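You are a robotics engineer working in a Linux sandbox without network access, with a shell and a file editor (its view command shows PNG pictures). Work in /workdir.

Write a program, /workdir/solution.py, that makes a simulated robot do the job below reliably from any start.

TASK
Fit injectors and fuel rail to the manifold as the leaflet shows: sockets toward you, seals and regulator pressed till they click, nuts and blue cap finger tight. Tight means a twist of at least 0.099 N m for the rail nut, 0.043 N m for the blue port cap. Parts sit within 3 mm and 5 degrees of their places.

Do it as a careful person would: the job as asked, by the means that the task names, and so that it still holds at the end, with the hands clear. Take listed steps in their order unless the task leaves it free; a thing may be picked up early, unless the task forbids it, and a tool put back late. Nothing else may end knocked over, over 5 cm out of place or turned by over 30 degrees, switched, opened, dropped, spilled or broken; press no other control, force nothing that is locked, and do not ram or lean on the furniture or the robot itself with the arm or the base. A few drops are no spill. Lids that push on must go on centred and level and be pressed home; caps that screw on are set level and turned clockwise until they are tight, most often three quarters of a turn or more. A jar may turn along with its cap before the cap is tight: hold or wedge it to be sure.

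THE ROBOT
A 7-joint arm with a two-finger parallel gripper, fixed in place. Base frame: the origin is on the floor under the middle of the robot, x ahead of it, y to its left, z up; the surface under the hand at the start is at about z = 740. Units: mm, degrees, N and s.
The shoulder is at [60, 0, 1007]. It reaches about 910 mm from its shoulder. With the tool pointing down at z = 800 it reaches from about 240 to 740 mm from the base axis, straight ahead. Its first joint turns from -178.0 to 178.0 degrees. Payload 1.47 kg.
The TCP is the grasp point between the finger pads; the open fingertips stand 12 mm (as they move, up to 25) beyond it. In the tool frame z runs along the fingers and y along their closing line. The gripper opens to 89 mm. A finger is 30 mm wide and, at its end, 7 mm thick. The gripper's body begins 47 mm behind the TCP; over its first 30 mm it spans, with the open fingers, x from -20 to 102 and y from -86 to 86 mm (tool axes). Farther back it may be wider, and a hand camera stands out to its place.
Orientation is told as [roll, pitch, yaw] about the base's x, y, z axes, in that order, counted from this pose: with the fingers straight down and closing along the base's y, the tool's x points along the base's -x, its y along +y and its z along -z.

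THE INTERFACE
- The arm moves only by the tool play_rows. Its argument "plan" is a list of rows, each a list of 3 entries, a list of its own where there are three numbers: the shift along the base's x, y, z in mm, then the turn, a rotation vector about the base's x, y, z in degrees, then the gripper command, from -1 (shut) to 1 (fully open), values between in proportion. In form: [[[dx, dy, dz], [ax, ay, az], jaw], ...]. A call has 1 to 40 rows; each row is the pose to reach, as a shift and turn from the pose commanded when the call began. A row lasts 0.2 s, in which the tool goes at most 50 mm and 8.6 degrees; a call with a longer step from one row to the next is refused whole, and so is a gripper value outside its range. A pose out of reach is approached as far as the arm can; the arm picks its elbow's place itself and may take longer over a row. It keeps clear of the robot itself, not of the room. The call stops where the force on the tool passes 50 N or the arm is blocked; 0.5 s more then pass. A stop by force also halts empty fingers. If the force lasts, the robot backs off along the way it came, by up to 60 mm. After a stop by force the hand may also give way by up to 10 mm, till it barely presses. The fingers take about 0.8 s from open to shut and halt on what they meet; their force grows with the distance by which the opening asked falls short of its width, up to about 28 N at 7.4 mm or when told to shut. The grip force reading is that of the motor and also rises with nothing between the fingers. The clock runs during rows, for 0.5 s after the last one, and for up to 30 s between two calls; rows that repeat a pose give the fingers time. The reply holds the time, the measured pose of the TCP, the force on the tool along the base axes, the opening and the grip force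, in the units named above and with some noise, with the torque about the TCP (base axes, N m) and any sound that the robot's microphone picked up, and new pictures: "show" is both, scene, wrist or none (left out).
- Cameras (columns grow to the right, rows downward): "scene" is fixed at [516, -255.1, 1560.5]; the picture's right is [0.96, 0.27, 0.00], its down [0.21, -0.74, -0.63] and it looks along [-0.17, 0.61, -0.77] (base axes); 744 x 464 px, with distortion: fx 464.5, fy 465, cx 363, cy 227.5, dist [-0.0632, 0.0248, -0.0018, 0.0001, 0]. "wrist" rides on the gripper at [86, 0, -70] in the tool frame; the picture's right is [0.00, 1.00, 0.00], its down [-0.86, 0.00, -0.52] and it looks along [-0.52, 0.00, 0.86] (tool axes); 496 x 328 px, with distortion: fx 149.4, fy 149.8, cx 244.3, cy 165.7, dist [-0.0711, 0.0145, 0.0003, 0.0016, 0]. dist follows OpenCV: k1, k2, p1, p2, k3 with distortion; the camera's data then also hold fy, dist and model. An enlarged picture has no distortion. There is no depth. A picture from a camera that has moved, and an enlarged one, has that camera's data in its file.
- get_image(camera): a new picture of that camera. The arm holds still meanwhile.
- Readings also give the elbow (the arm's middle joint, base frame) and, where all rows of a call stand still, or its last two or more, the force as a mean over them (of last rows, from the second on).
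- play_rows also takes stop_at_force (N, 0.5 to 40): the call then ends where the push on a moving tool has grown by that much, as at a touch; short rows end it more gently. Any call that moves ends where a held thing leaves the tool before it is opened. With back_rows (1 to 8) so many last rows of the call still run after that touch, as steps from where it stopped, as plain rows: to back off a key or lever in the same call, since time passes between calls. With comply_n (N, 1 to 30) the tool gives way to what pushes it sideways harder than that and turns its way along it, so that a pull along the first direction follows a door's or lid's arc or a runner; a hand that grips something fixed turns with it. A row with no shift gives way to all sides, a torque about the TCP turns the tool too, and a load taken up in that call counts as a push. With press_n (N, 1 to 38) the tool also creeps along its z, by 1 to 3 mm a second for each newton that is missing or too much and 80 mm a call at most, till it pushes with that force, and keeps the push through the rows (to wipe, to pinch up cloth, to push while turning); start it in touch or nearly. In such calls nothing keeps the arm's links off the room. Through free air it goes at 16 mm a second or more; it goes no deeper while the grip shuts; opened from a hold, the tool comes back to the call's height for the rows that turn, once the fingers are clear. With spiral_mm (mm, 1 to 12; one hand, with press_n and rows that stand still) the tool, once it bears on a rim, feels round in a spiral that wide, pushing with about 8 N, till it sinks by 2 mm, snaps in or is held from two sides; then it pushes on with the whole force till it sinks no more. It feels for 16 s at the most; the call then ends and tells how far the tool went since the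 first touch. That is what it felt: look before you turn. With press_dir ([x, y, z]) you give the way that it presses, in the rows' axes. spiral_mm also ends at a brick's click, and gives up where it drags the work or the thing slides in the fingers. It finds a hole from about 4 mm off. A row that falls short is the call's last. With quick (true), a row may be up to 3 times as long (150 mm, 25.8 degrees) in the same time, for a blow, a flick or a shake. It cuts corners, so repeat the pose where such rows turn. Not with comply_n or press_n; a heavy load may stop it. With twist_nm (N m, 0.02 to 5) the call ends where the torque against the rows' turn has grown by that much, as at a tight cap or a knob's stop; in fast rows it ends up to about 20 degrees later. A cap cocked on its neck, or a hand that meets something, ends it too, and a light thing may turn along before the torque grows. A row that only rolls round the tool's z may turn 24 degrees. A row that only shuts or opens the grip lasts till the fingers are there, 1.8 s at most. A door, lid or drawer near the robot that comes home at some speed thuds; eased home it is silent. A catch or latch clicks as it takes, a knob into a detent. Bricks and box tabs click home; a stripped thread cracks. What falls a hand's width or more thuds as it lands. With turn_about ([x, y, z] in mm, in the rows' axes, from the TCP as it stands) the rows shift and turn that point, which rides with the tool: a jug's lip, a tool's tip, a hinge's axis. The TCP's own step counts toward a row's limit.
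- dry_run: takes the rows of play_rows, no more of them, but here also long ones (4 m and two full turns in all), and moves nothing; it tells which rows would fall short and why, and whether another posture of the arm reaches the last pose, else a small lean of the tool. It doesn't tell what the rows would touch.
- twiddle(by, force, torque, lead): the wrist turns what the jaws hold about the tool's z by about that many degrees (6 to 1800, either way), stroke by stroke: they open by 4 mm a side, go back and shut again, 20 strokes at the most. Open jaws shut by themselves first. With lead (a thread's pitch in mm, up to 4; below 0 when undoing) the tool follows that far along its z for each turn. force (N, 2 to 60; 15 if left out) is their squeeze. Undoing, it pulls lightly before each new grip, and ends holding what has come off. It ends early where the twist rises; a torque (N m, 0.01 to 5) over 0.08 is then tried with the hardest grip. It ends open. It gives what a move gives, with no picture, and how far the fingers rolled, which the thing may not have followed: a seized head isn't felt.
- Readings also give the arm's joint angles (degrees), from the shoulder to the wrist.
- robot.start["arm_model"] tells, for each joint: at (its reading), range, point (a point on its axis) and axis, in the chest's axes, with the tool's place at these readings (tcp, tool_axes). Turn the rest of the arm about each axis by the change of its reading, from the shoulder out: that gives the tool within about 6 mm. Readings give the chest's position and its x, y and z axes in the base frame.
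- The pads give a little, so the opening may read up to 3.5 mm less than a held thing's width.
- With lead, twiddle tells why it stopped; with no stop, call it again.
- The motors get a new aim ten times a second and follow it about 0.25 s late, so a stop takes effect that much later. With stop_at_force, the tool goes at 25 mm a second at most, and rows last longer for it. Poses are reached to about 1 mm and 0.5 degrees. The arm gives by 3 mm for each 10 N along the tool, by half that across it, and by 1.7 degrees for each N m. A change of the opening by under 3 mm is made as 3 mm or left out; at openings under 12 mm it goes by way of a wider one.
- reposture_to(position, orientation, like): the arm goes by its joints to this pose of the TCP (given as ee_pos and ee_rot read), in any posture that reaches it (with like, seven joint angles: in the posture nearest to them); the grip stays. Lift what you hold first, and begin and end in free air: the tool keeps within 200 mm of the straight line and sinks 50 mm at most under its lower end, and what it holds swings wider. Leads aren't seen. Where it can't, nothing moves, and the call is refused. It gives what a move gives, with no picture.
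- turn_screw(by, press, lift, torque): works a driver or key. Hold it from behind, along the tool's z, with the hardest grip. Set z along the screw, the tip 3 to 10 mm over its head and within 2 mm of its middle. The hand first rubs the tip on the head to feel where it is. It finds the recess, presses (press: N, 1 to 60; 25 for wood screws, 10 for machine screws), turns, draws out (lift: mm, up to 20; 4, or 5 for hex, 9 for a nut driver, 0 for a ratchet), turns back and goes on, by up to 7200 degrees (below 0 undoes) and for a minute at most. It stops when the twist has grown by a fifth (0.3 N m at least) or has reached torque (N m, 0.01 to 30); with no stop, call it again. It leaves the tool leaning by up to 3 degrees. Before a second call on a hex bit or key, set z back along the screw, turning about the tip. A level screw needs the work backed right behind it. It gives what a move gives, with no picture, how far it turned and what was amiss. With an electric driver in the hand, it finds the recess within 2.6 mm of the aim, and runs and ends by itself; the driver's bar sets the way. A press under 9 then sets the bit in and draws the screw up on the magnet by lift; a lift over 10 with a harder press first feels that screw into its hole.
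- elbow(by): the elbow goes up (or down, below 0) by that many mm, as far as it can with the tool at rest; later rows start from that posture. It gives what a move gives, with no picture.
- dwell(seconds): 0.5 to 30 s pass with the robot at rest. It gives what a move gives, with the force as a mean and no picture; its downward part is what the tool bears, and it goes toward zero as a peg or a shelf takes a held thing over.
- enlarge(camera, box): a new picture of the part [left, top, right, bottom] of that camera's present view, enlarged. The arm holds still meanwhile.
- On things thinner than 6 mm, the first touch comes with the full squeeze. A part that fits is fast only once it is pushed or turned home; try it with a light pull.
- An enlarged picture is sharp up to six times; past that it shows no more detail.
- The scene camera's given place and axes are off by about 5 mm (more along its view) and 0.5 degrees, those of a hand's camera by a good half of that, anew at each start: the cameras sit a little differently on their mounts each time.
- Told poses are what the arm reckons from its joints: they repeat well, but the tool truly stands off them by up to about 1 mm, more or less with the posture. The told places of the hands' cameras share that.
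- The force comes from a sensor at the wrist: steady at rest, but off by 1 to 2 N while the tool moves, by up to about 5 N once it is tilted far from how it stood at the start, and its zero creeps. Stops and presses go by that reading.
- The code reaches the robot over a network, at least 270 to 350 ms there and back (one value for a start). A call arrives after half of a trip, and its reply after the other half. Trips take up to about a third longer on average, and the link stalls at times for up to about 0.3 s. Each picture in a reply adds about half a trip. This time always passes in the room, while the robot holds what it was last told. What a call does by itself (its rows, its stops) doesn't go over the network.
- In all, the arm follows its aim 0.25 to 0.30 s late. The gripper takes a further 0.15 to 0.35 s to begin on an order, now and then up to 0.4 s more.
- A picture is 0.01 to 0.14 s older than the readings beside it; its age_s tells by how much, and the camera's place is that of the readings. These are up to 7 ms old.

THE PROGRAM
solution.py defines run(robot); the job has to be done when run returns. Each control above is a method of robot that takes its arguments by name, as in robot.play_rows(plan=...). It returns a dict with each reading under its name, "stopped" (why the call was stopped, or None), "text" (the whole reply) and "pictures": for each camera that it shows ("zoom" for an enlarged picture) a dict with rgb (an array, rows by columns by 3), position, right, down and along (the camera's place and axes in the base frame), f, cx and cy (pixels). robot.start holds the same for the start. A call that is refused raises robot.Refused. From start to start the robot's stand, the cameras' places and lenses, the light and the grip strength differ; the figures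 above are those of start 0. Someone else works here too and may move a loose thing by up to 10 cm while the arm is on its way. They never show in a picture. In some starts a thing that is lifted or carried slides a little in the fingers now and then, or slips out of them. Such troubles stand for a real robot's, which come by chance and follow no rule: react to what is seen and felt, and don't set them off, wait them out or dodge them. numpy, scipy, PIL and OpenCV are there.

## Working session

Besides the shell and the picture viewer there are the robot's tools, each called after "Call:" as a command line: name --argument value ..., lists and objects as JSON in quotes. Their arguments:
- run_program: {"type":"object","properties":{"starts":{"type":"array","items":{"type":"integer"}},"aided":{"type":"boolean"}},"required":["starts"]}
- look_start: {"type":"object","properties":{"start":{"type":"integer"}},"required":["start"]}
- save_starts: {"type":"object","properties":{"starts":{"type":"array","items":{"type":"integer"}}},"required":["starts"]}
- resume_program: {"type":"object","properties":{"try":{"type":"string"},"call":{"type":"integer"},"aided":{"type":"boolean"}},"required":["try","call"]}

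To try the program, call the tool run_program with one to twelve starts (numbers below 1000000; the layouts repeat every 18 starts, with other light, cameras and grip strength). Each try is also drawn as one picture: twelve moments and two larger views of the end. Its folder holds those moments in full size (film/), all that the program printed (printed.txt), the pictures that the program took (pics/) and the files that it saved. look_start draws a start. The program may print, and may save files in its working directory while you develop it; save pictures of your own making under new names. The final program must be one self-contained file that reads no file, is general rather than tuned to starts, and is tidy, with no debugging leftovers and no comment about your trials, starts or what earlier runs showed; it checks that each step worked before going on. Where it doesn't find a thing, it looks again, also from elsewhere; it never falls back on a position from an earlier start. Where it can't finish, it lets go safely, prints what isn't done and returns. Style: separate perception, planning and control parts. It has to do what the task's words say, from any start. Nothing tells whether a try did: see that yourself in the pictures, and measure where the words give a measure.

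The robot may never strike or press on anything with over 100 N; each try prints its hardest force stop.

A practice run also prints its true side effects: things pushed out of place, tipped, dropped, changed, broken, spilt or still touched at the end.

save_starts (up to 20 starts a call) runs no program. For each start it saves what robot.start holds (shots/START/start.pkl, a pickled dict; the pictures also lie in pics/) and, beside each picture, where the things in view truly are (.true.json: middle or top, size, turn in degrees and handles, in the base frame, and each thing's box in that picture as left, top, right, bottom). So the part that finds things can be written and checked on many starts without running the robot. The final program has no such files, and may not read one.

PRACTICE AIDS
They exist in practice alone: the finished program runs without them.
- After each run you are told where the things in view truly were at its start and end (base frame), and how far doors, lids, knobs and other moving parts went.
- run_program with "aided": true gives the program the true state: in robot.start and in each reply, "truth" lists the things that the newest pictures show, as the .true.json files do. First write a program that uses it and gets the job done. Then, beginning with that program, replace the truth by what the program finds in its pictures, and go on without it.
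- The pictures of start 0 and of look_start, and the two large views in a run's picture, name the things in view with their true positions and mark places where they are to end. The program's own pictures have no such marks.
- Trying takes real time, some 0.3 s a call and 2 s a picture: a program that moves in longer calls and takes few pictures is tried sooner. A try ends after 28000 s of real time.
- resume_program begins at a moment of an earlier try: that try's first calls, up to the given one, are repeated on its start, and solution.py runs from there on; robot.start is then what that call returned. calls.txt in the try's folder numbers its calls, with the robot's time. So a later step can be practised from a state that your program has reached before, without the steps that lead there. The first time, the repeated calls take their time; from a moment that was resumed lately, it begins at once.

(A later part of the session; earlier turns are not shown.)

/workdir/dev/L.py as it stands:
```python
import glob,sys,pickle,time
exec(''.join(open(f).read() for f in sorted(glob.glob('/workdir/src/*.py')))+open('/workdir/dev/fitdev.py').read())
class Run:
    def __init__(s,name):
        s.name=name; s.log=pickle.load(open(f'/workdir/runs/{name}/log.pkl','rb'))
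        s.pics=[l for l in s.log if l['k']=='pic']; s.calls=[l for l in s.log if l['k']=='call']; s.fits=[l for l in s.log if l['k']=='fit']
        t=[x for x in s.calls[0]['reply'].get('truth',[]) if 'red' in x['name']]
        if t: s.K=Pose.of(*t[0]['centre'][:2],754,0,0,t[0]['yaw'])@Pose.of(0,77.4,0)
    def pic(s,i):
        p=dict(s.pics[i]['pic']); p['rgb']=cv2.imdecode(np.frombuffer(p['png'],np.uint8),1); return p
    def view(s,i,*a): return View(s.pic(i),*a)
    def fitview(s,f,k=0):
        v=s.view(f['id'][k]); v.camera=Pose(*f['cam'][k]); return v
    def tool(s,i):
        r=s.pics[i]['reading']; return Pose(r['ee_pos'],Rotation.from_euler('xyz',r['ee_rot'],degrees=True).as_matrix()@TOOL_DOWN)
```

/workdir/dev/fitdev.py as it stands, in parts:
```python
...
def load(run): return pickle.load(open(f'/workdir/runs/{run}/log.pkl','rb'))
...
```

View /workdir/v/m.png

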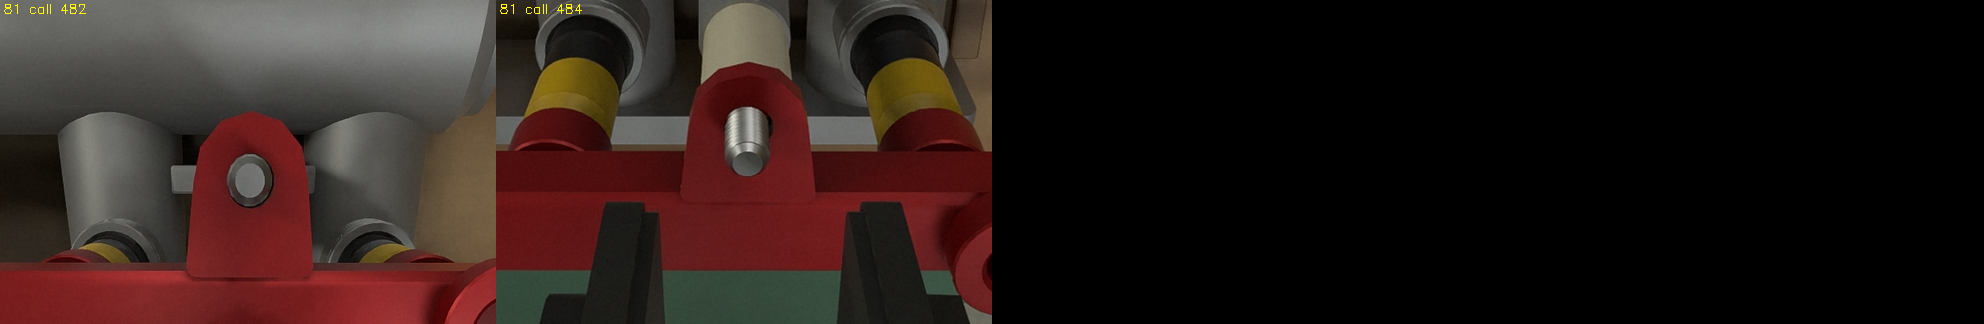

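```bash
cd /workdir && md5sum solution.py && wc -l solution.py && ls && ls -d */035* 2>/dev/null; cat dev/t30.py
```

```text
0ad74136d38fa34090a4a2d81c75f1e0  solution.py
1992 solution.py
__pycache__
an.py
dev
pics
runs
shots
solution.py
src
start0
v
runs/035_start72
runs/035_start73
runs/035_start74
runs/035_start75
runs/035_start76
runs/035_start77
runs/035_start78
runs/035_start79
runs/035_start80
runs/035_start81
runs/035_start82
runs/035_start83
# t30.py RUN a b : the program's pictures between two calls of a plain run
exec(open('/workdir/dev/L.py').read())
ims=[];tags=[]
for spec in sys.argv[1:]:
    run,a,b=spec.split(':')
    for f in sorted(glob.glob(f'/workdir/runs/{run}/pics/*_zoom.png')):
        n=int(f.split('/')[-1].split('_')[0])
        if int(a)<=n<=int(b): ims.append(cv2.imread(f)[...,::-1].copy()); tags.append(f'{run[-2:]} call {n}')
mont(ims,4,tags=tags); print(tags)
```

```bash
cd /workdir && ls runs/035_start81 && ls runs/035_start81/pics | grep png | awk -F_ '$1+0>=495' | tr '\n' ' ' && sed -n 455,500p runs/035_start81/calls.txt | cut -c1-220; cat runs/035_start81/printed.txt | tail -20
```

```text
calls.txt
film
film.png
pics
printed.txt
solution.py
513_zoom.png 515_zoom.png 517_zoom.png 519_zoom.png 521_zoom.png 524_zoom.png 526_zoom.png 534_zoom.png 536_zoom.png 539_zoom.png 541_zoom.png 542_zoom.png 544_zoom.png 546_zoom.png 548_zoom.png 549_zoom.png 552_zoom.png 553_zoom.png 555_zoom.png 557_zoom.png 560_zoom.png 562_zoom.png 564_zoom.png 566_zoom.png 567_zoom.png 569_zoom.png 571_zoom.png 573_zoom.png 574_zoom.png 578_zoom.png 579_zoom.png 581_zoom.png 583_zoom.png 586_zoom.png 588_zoom.png 590_zoom.png 592_zoom.png 593_zoom.png 595_zoom.png 597_zoom.png 599_zoom.png 600_zoom.png 603_zoom.png 604_zoom.png 606_zoom.png 608_zoom.png 611_zoom.png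 613_zoom.png 615_zoom.png 618_zoom.png 619_zoom.png 621_zoom.png 623_zoom.png 625_zoom.png 626_zoom.png 629_zoom.png 630_zoom.png 632_zoom.png 634_zoom.png 637_zoom.png 639_zoom.png 641_zoom.png 643_zoom.png 644_zoom.png 646_zoom.png 648_zoom.png 650_zoom.png 651_zoom.png 654_zoom.png 655_zoom.png 657_zoom.png 660_zoom.png 663_zoom.png 665_zoom.png 667_zoom.png 669_zoom.png 670_zoom.png 672_zoom.png 674_zoom.png 676_zoom.png 677_zoom.png 680_zoom.png 681_zoom.png 683_zoom.png 685_zoom.png 688_zoom.png 690_zoom.png 692_zoom.png 694_zoom.png 695_zoom.png 697_zoom.png 699_zoom.png 701_zoom.png 702_zoom.png 706_zoom.png 707_zoom.png 709_zoom.png 711_zoom.png 714_zoom.png 716_zoom.png 718_zoom.png 720_zoom.png 721_zoom.png 723_zoom.png 725_zoom.png 727_zoom.png 728_zoom.png 731_zoom.png 732_zoom.png 734_zoom.png 736_zoom.png 739_zoom.png 741_zoom.png 743_zoom.png 745_zoom.png 746_zoom.png 748_zoom.png 750_zoom.png 753_zoom.png 754_zoom.png 757_zoom.png 758_zoom.png 760_zoom.png 762_zoom.png 765_zoom.png 767_zoom.png 769_zoom.png 771_zoom.png 772_zoom.png 774_zoom.png 776_zoom.png 778_zoom.png 779_zoom.png 782_zoom.png 783_zoom.png 785_zoom.png 787_zoom.png 790_zoom.png 792_zoom.png 794_zoom.png 796_zoom.png 797_zoom.png 799_zoom.png 801_zoom.png 804_zoom.png 805_zoom.png 808_zoom.png 809_zoom.png 811_zoom.png 813_zoom.png 455 1282.2 s play_rows
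456 1294.7 s twiddle
457 1296.4 s play_rows
458 1297.8 s play_rows
459 1301.0 s play_rows
460 1301.3 s enlarge
461 1304.8 s play_rows
462 1305.2 s enlarge
463 1308.6 s play_rows
464 1309.0 s enlarge
465 1313.3 s play_rows
466 1313.6 s enlarge
467 1316.3 s play_rows
468 1316.7 s enlarge
469 1318.5 s play_rows
470 1322.1 s play_rows
471 1322.6 s enlarge
472 1325.3 s play_rows
473 1325.7 s enlarge
474 1328.8 s play_rows
475 1332.2 s play_rows
476 1334.3 s play_rows
477 1336.4 s play_rows
478 1338.3 s play_rows
479 1339.7 s play_rows
480 1342.6 s play_rows
481 1342.9 s enlarge
482 1346.5 s play_rows
483 1346.9 s enlarge
484 1350.4 s play_rows
485 1350.8 s enlarge
486 1354.2 s play_rows
487 1354.6 s enlarge
488 1355.2 s enlarge
489 1359.2 s play_rows
490 1359.6 s enlarge
491 1363.7 s play_rows
492 1364.0 s enlarge
493 1368.9 s play_rows
494 1369.2 s enlarge
495 1369.7 s enlarge
496 1375.0 s play_rows
497 1377.3 s play_rows
498 1377.7 s enlarge
499 1378.2 s enlarge
500 1383.1 s play_rows
Stopped, because no regulator is found.
Not done: regulator, blue cap
```

```bash
cd /workdir && python dev/t30.py 035_start81:505:540
```

```text
['81 call 513', '81 call 515', '81 call 517', '81 call 519', '81 call 521', '81 call 524', '81 call 526', '81 call 534', '81 call 536', '81 call 539']
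```

View /workdir/v/m.png

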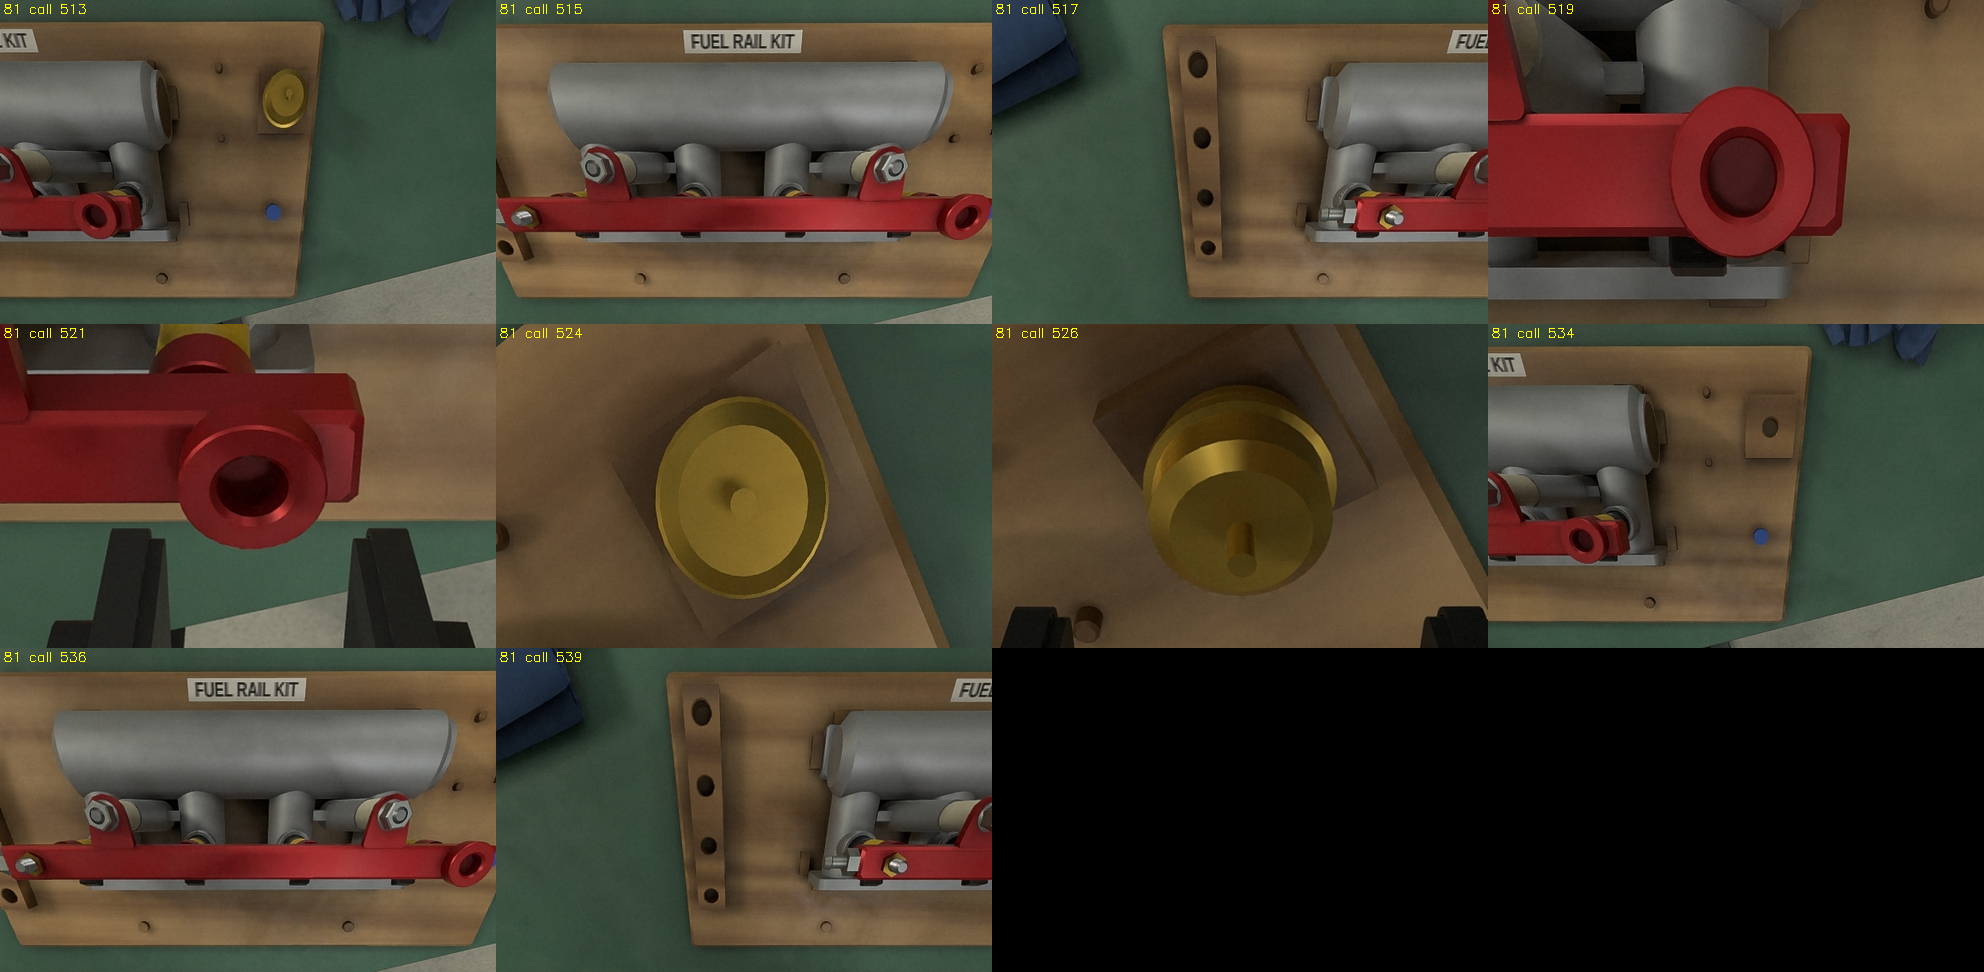

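```bash
cd /workdir && grep -n "def fit_regulator" -A75 solution.py | head -150; grep -n "def pick_up\|def take\|def grasp\|def lift" solution.py
```

```text
1244:    def take_stock(self, candidates):
1299:    def lifted(self, tool, points, blocks=None):
1767:    def grasp(self, thing, grip):
1795:    def lift(self, slot, back=0):
1844:    def pick_up(self, slot):
```

```bash
cd /workdir && md5sum solution.py && sed -n 1760,1900p solution.py
```

```text
0ad74136d38fa34090a4a2d81c75f1e0  solution.py
        sighting = locate_load(view, self.arm.pose, load.part, load.pose, self.arm.opening)
        if sighting.support > LEAST_SUPPORT:
            load.pose = sighting.pose
        return sighting.support > LEAST_SUPPORT or self.arm.squeezing

    # ---------------------------------------------------------------- handling parts

    def grasp(self, thing, grip):
        part, bench = thing.part, self.bench
        back = retreat(grip.tool, grip.points, bench.blocks(without=thing))
        approach = grip.tool @ Pose.of(z=-back)
        self.arm.set_opening(grip.opening)
        bench.failed_tools.append(grip.tool)
        self.travel(bench.lifted(approach, self.points))
        if self.arm.touch(approach, grip.tool, step=5.0) and self.arm.pose.place[2] > grip.tool.place[2] + 2:
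            self.draw_back(back)
            raise Mishap(f"the fingers met something over the {part.name}")
        self.arm.set_opening(grip.width - 4 if part.soft else 0)
        if not (self.arm.squeezing and part.width / 2 < self.arm.opening < grip.width + 2.5):
            self.arm.set_opening(grip.opening)
            self.draw_back(back)
            bench.doubt(thing, 0.6)
            raise Mishap(f"the fingers missed the {part.name}")
        bench.failed_tools.pop()
        bench.loose.remove(thing)
        self.load, self.grip = thing.held_by(self.arm.pose), grip
        if thing.slot and thing.upright and isinstance(thing.slot.fastening, Thread):
            self.unscrew(thing.slot.fastening)
        self.lift(thing.slot, back)

    def draw_back(self, back):
        """Takes the hand back along its fingers, then up a little. True if something held it up."""
        drawn = self.arm.goal @ Pose.of(z=-back)
        return self.arm.touch(drawn, drawn.raised(20), force=15.0, step=5.0)

    def lift(self, slot, back=0):
        """Raises the load a little, off the slot if it is on one."""
        pose, width = self.arm.pose @ self.load.pose, self.arm.opening
        if self.draw_back(back):
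            thing = replace(self.let_go(slot), pose=pose)
            self.bench.loose.append(thing)
            raise Mishap(f"the {thing.part.name} does not come up with the hand")
        if self.arm.opening < width - 2.5:
            self.check_load()

    def check_load(self):
        if not self.still_holds():
            raise Mishap(f"the {self.load.part.name} has slipped out of the fingers")

    def lower(self, rest, entry, force=0.0):
        """Brings the load to rest at this pose; it starts to go on `entry` above it. Gives how high it stays."""
        self.travel((rest @ self.load.pose.inverse()).raised(entry + 16))
        self.check_load()
        tool = rest @ self.load.pose.inverse()
        self.arm.move(tool.raised(entry + 4), step=6.0)
        if not self.arm.feel_down(tool.raised(-25), force):
            raise Mishap(f"the {self.load.part.name} finds nothing to rest on")
        return (self.arm.pose @ self.load.pose).place[2] - rest.place[2]

    def let_go(self, slot=None):
        """Opens the fingers, and gives the thing as it was left."""
        thing = Thing(self.load.part, self.arm.pose @ self.load.pose, slot)
        self.arm.set_opening(self.grip.width + FINGER_ROOM)
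        self.load = None
        return thing

    def put_down(self):
        """Puts the load back where it stood, or else on a spare spot."""
        rest, self.source = self.source or self.bench.plan_parking(self.load, self.grip.width), None
        self.bench.failed_tools.append(rest @ self.load.pose.inverse())
        self.lower(rest, 16.0)
        self.bench.failed_tools.pop()
        self.bench.loose.append(self.let_go())
        self.arm.move(self.arm.goal @ Pose.of(z=-70), step=15.0)
        self.withdraw()

    def rescue(self, thing):
        """Takes a thing that has tumbled or is hemmed in to a spare spot, and stands it up there if it can."""
        grip, self.source = self.bench.plan_rescue(thing), None
        if not grip:
            self.bench.doubt(thing, 0.6)
        self.grasp(thing, required(grip, f"grip the {thing.part.name}"))
        self.put_down()

    def pick_up(self, slot):
        """Takes a part up, once it stands on its foot and has been looked at from the side of its grip."""
        level = isinstance(slot.fastening, Thread)
        for _ in range(10):
            thing = self.bench.choose(slot.part)
            self.arm.set_opening(slot.part.width + FINGER_ROOM)
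            meant = self.bench.plan_grip(thing, level)
            self.track_down(thing, meant)
            grip = self.bench.plan_grip(thing, level)
            if not grip:
                self.rescue(thing)
            elif meant:
                self.source = thing.pose
                return self.grasp(thing, grip)
        raise Mishap(f"the {slot.part.name} does not stay on its foot")

    def set_in(self, slot):
        rest = self.bench.plan_setting(self.targets[slot].raised(slot.rest), self.load, self.grip.opening)
        self.arm.clicked = False
        if not any(-8 < self.lower(rest, slot.entry - slot.rest, self.SEATING_FORCE) < 2.4 for _ in range(2)):
            raise Mishap(f"{slot.name} does not go in")

    def press_home(self, slot):
        self.arm.set_opening(slot.fastening.opening)
        tool = self.bench.plan_press(self.bench.fitted[slot], slot.fastening)
        self.travel(tool.raised(6))
        if self.arm.touch(tool.raised(-8)) and not self.arm.clicked:
            self.arm.push(self.PRESSING_FORCE)
        self.arm.move(tool.raised(8), step=5.0)
        if not self.arm.clicked:
            self.bench.loose.append(self.bench.fitted.pop(slot))
            raise Mishap(f"{slot.name} does not click")

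    def screw_home(self, slot):
        """Turns the load till it is tight. If that comes too soon or not at all, takes it off again."""
        thread, start, turned, tight = slot.fastening, self.arm.goal, 0.0, False
        whole_way = 360 * slot.rest / thread.pitch
        for _ in range(int(whole_way / 720) + 3):
            self.arm.move(start.raised(-slot.rest * min(turned / whole_way, 1)), step=5.0)
            angle, tight = self.arm.twiddle(720, thread)
            turned += angle
            if tight:
                break
        if not tight or turned < whole_way - 400:
            self.unscrew(thread)
            self.lift(slot)
            raise Mishap(f"{slot.name} does not go on its thread as it should")

    def unscrew(self, thread):
        for _ in range(2):
            if abs(self.arm.twiddle(-1800, thread)[0]) < 1750:
                return

    # ---------------------------------------------------------------- the job

    def set_up(self):
        for overview, seat_x in zip(self.overviews(), itertools.cycle(reversed(SEAT_XS))):
```

```bash
cd /workdir && for s in 72 73 74 75 76 77 78 79 80 81 82 83; do echo "$s calls $(wc -l < runs/035_start$s/calls.txt) last: $(tail -1 runs/035_start$s/calls.txt | cut -c1-40) printed: $(cat runs/035_start$s/printed.txt | tr '\n' '|')"; done; ls runs/035_start76/film runs/035_start80/film
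```

```text
72 calls 534 last: 534 1494.1 s play_rows printed: All is fitted.|
73 calls 580 last: 580 1680.0 s play_rows printed: All is fitted.|
74 calls 582 last: 582 1651.1 s play_rows printed: All is fitted.|
75 calls 576 last: 576 1610.7 s play_rows printed: All is fitted.|
76 calls 849 last: 849 2427.0 s play_rows printed: All is fitted.|
77 calls 610 last: 610 1754.6 s play_rows printed: All is fitted.|
78 calls 540 last: 540 1562.0 s play_rows printed: All is fitted.|
79 calls 535 last: 535 1505.2 s play_rows printed: All is fitted.|
80 calls 837 last: 837 2543.7 s play_rows printed: All is fitted.|
81 calls 755 last: 755 1874.5 s play_rows printed: Stopped, because no regulator is found.|Not done: regulator, blue cap|
82 calls 575 last: 575 1654.5 s play_rows printed: All is fitted.|
83 calls 541 last: 541 1524.1 s play_rows printed: All is fitted.|
runs/035_start76/film:
00_0s.png
01_44s.png
02_138s.png
03_193s.png
04_308s.png
05_479s.png
06_760s.png
07_995s.png
08_1376s.png
09_1642s.png
10_2022s.png
11_2427s.png

runs/035_start80/film:
00_0s.png
01_52s.png
02_142s.png
03_225s.png
04_355s.png
05_574s.png
06_802s.png
07_1077s.png
08_1356s.png
09_1688s.png
10_2111s.png
11_2544s.png
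```

View /workdir/runs/035_start76/film.png

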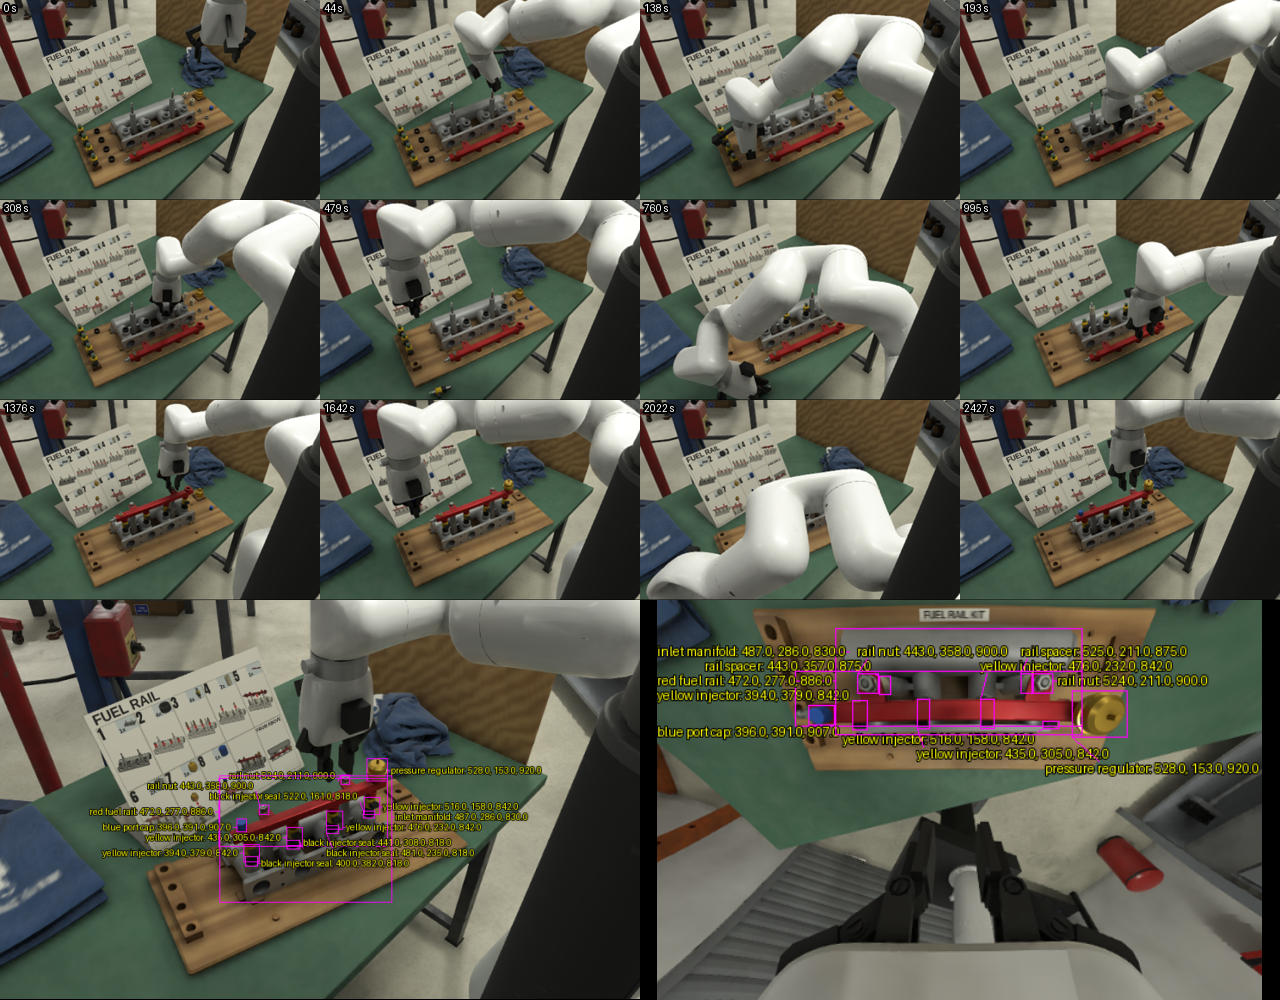

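View /workdir/runs/035_start80/film.png

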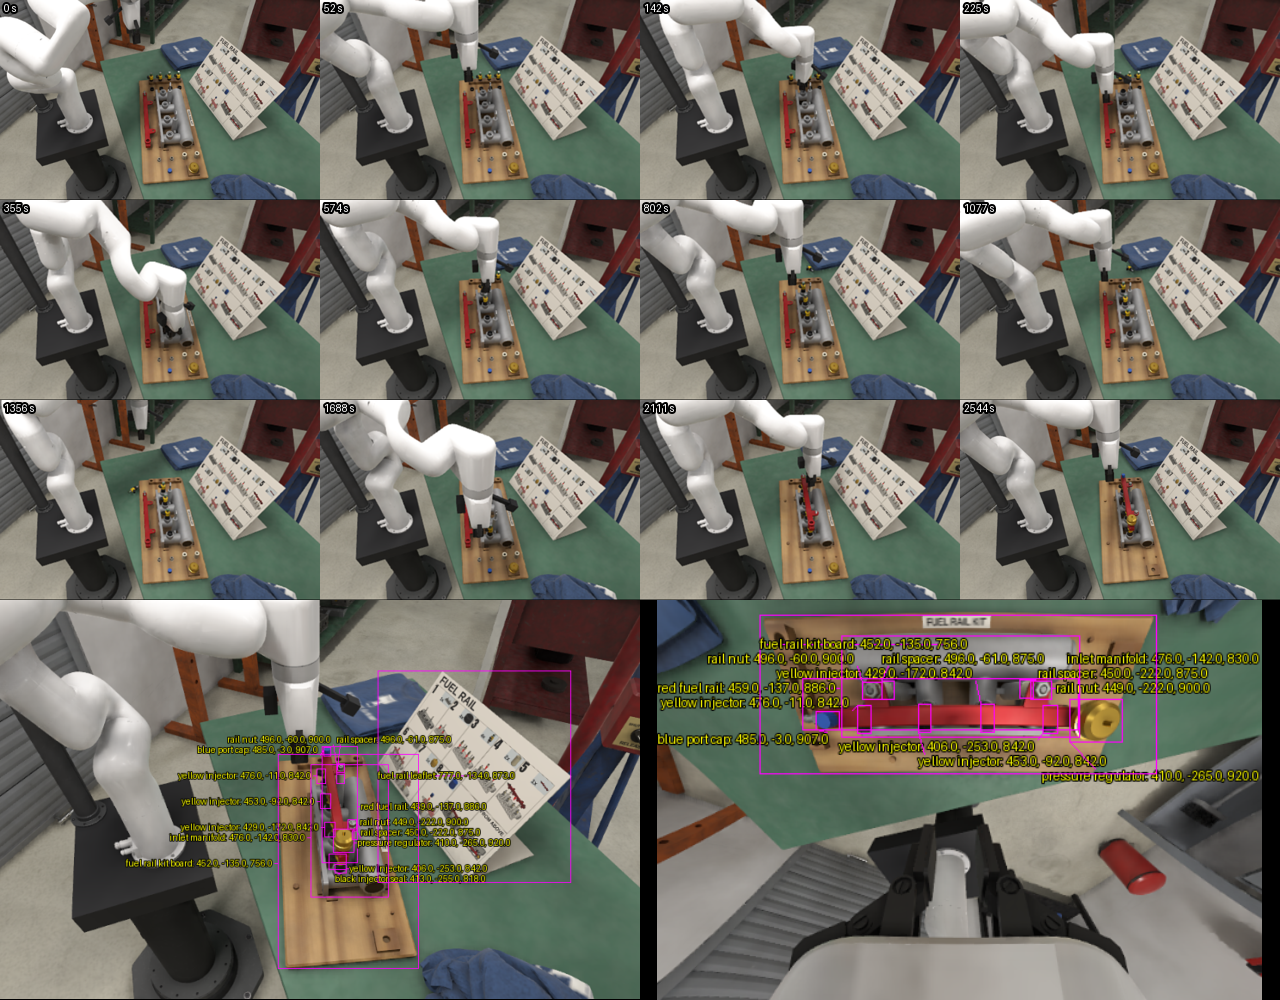

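```bash
cd /workdir && python - <<'E'
exec(open('/workdir/dev/L.py').read())
fs=['035_start76/film/05_479s','035_start76/film/09_1642s','035_start76/film/10_2022s','035_start80/film/05_574s','035_start80/film/06_802s','035_start80/film/07_1077s','035_start80/film/08_1356s','035_start80/film/09_1688s']
ims=[cv2.imread(f'runs/{f}.png') for f in fs]
print([i.shape for i in ims])
ims=[cv2.resize(i,(744,464)) for i in ims]
for i,f in zip(ims,fs): cv2.putText(i,f[9:],(5,20),0,0.6,(0,255,255),2)
ims.append(np.zeros_like(ims[0]))
cv2.imwrite('v/films.png',np.vstack([np.hstack(ims[k:k+3]) for k in (0,3,6)]))
E
python - <<'E'
import glob,json,numpy as np
for s in range(72,84):
    out=[]
    for f in sorted(glob.glob(f'/workdir/runs/035_start{s}/pics/*_zoom.json')):
        d=json.load(open(f)); n=int(f.split('/')[-1].split('_')[0])
        out.append((n,d))
    if s==72: print(out[0][1].keys())
    hi=[n for n,d in out if d['position'][2]>1080]
    print(s,len(out),hi)
E
```

```text
[(400, 640, 3), (400, 640, 3), (400, 640, 3), (400, 640, 3), (400, 640, 3), (400, 640, 3), (400, 640, 3), (400, 640, 3)]
dict_keys(['position', 'right', 'down', 'along', 'f', 'cx', 'cy', 'age_s'])
72 139 [6, 9, 11, 13, 16, 19, 36, 39, 41, 44, 46, 49, 51, 54, 229, 231, 233, 344, 346, 348, 404, 406, 408, 438, 440, 442, 444, 446, 513, 515, 517, 556, 558, 560]
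73 159 [6, 9, 11, 14, 16, 19, 36, 39, 41, 44, 46, 49, 51, 54, 218, 220, 222, 336, 338, 340, 396, 399, 401, 431, 433, 436, 438, 440, 491, 493, 495, 498, 499, 501, 503, 505, 506, 509, 510, 525, 527, 529, 562, 565, 567, 604, 606, 609]
74 148 [6, 9, 11, 14, 16, 19, 33, 36, 38, 41, 43, 46, 48, 51, 234, 236, 238, 353, 355, 357, 413, 415, 418, 448, 450, 452, 455, 457, 507, 509, 511, 563, 565, 567, 606, 608, 610]
75 154 [6, 16, 19, 33, 36, 38, 41, 43, 46, 48, 51, 215, 218, 220, 334, 336, 338, 399, 401, 403, 433, 435, 438, 440, 442, 497, 499, 501, 535, 537, 539, 556, 558, 560, 600, 602, 605]
76 236 [6, 9, 11, 14, 16, 19, 36, 39, 41, 44, 46, 49, 51, 54, 230, 232, 234, 254, 256, 259, 262, 263, 265, 267, 399, 402, 404, 459, 461, 463, 492, 494, 497, 499, 501, 566, 568, 570, 615, 617, 619, 636, 638, 641, 656, 658, 660, 662, 663, 665, 667, 669, 670, 673, 674, 693, 695, 697, 767, 769, 771, 773, 774, 776, 778, 829, 831, 833, 835, 836, 838, 840, 842, 843, 846, 847]
77 158 [6, 9, 11, 14, 16, 19, 36, 39, 41, 44, 46, 49, 51, 54, 239, 241, 243, 358, 360, 362, 418, 420, 423, 456, 458, 460, 463, 465, 514, 516, 519, 571, 573, 575, 592, 594, 596, 634, 636, 638]
78 138 [6, 9, 11, 14, 16, 19, 33, 37, 39, 42, 44, 47, 49, 52, 221, 224, 226, 344, 346, 348, 404, 406, 408, 440, 442, 444, 446, 449, 516, 518, 520, 561, 563, 565]
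79 139 [6, 9, 11, 16, 19, 36, 39, 41, 44, 46, 49, 51, 54, 225, 227, 229, 344, 346, 348, 404, 407, 409, 439, 441, 444, 446, 448, 515, 517, 519, 558, 560, 562]
80 250 [6, 9, 11, 13, 16, 18, 35, 38, 40, 43, 45, 48, 50, 53, 217, 219, 221, 267, 269, 271, 350, 352, 354, 384, 387, 389, 419, 421, 423, 456, 458, 460, 490, 492, 494, 542, 544, 546, 549, 550, 552, 554, 616, 618, 620, 662, 664, 666, 720, 722, 724, 754, 756, 758, 760, 762, 826, 828, 830, 869, 871, 873]
81 270 [6, 9, 11, 14, 16, 19, 33, 36, 38, 41, 43, 46, 48, 51, 219, 221, 223, 338, 340, 342, 403, 405, 407, 437, 439, 442, 444, 446, 513, 515, 517, 534, 536, 539, 541, 542, 544, 546, 548, 549, 552, 553, 560, 562, 564, 566, 567, 569, 571, 573, 574, 578, 579, 586, 588, 590, 592, 593, 595, 597, 599, 600, 603, 604, 611, 613, 615, 618, 619, 621, 623, 625, 626, 629, 630, 637, 639, 641, 643, 644, 646, 648, 650, 651, 654, 655, 663, 665, 667, 669, 670, 672, 674, 676, 677, 680, 681, 688, 690, 692, 694, 695, 697, 699, 701, 702, 706, 707, 714, 716, 718, 720, 721, 723, 725, 727, 728, 731, 732, 739, 741, 743, 745, 746, 748, 750, 753, 754, 757, 758, 765, 767, 769, 771, 772, 774, 776, 778, 779, 782, 783, 790, 792, 794, 796, 797, 799, 801, 804, 805, 808, 809]
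82 148 [6, 9, 11, 14, 16, 19, 33, 36, 38, 41, 43, 46, 48, 51, 218, 221, 223, 340, 342, 344, 401, 403, 405, 436, 438, 440, 442, 444, 462, 464, 466, 551, 553, 555, 598, 600, 602]
83 139 [6, 9, 11, 13, 16, 19, 36, 39, 41, 44, 46, 49, 51, 54, 232, 234, 237, 347, 349, 351, 407, 410, 412, 441, 443, 446, 448, 450, 519, 521, 523, 565, 567, 569]
```

View /workdir/v/films.png

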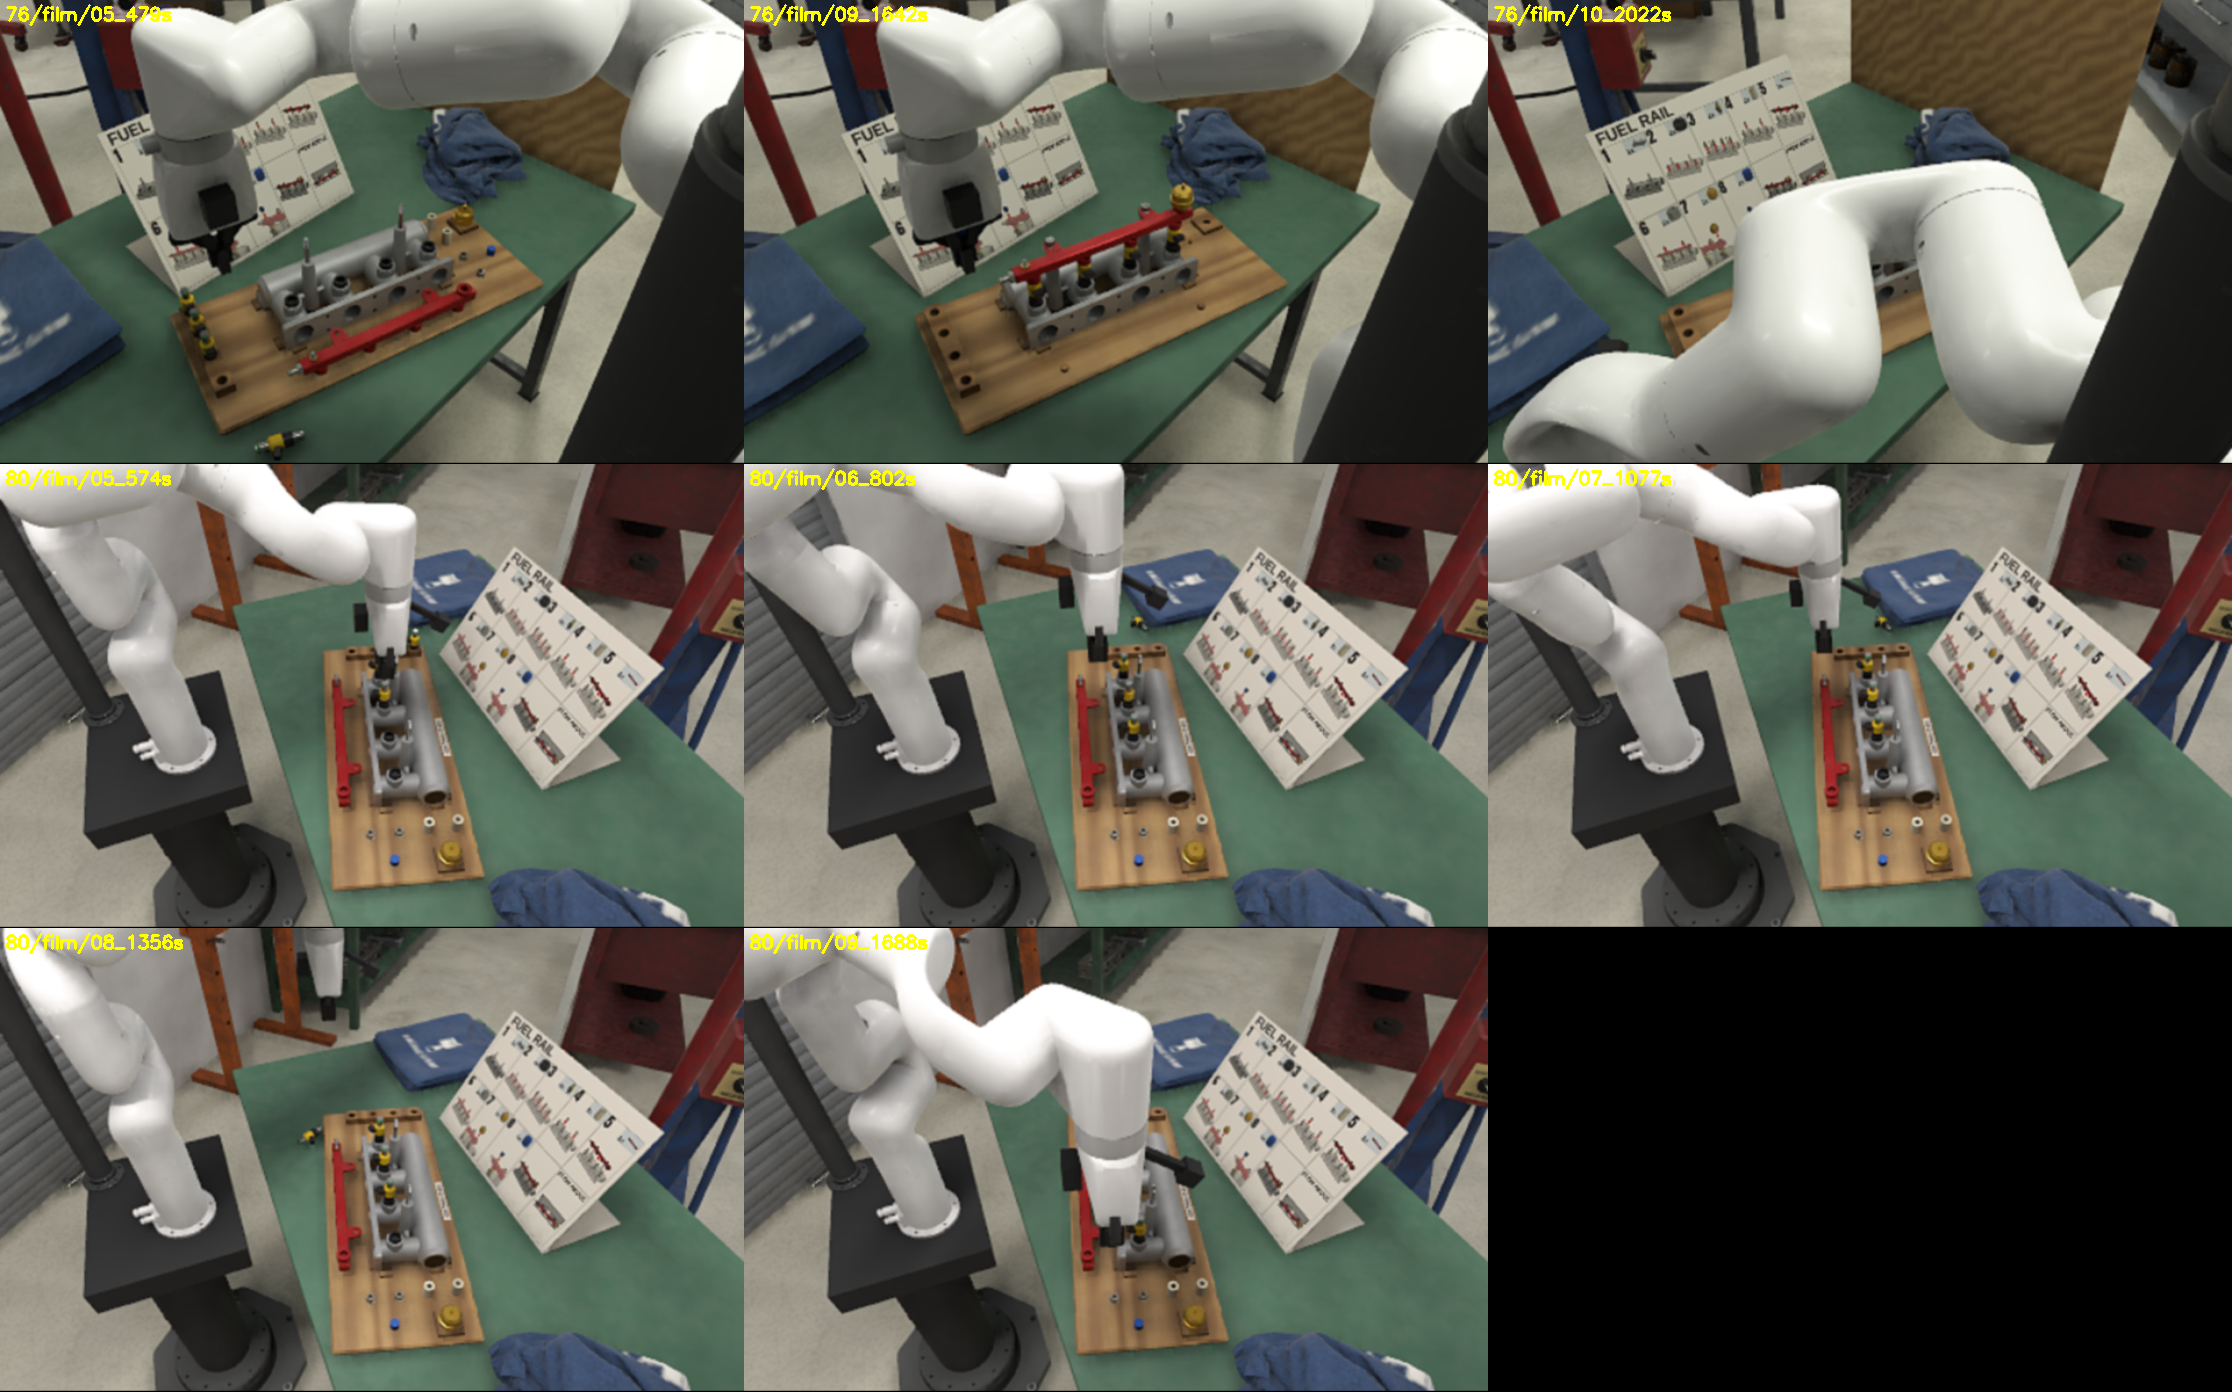

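```bash
cd /workdir && python dev/t30.py 035_start73:470:496 035_start73:512:530 && cp v/m.png v/a.png && python dev/t30.py 035_start74:490:567 && cp v/m.png v/b.png && python dev/t30.py 035_start75:515:560 035_start77:571:596 && cp v/m.png v/c.png && python dev/t30.py 035_start82:444:466 035_start76:545:570 && cp v/m.png v/d.png && python dev/t30.py 035_start76:615:660 035_start76:676:700 && cp v/m.png v/e.png
```

```text
['73 call 476', '73 call 478', '73 call 480', '73 call 482', '73 call 491', '73 call 493', '73 call 495', '73 call 512', '73 call 514', '73 call 525', '73 call 527', '73 call 529']
['74 call 493', '74 call 495', '74 call 497', '74 call 499', '74 call 507', '74 call 509', '74 call 511', '74 call 514', '74 call 516', '74 call 518', '74 call 520', '74 call 527', '74 call 536', '74 call 538', '74 call 544', '74 call 563', '74 call 565', '74 call 567']
['75 call 516', '75 call 535', '75 call 537', '75 call 539', '75 call 541', '75 call 543', '75 call 546', '75 call 548', '75 call 556', '75 call 558', '75 call 560', '77 call 571', '77 call 573', '77 call 575', '77 call 577', '77 call 579', '77 call 582', '77 call 584', '77 call 592', '77 call 594', '77 call 596']
['82 call 444', '82 call 446', '82 call 448', '82 call 452', '82 call 454', '82 call 462', '82 call 464', '82 call 466', '76 call 547', '76 call 566', '76 call 568', '76 call 570']
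['76 call 615', '76 call 617', '76 call 619', '76 call 621', '76 call 623', '76 call 626', '76 call 628', '76 call 636', '76 call 638', '76 call 641', '76 call 643', '76 call 645', '76 call 647', '76 call 649', '76 call 651', '76 call 653', '76 call 656', '76 call 658', '76 call 660', '76 call 676', '76 call 678', '76 call 681', '76 call 684', '76 call 693', '76 call 695', '76 call 697', '76 call 699']
```

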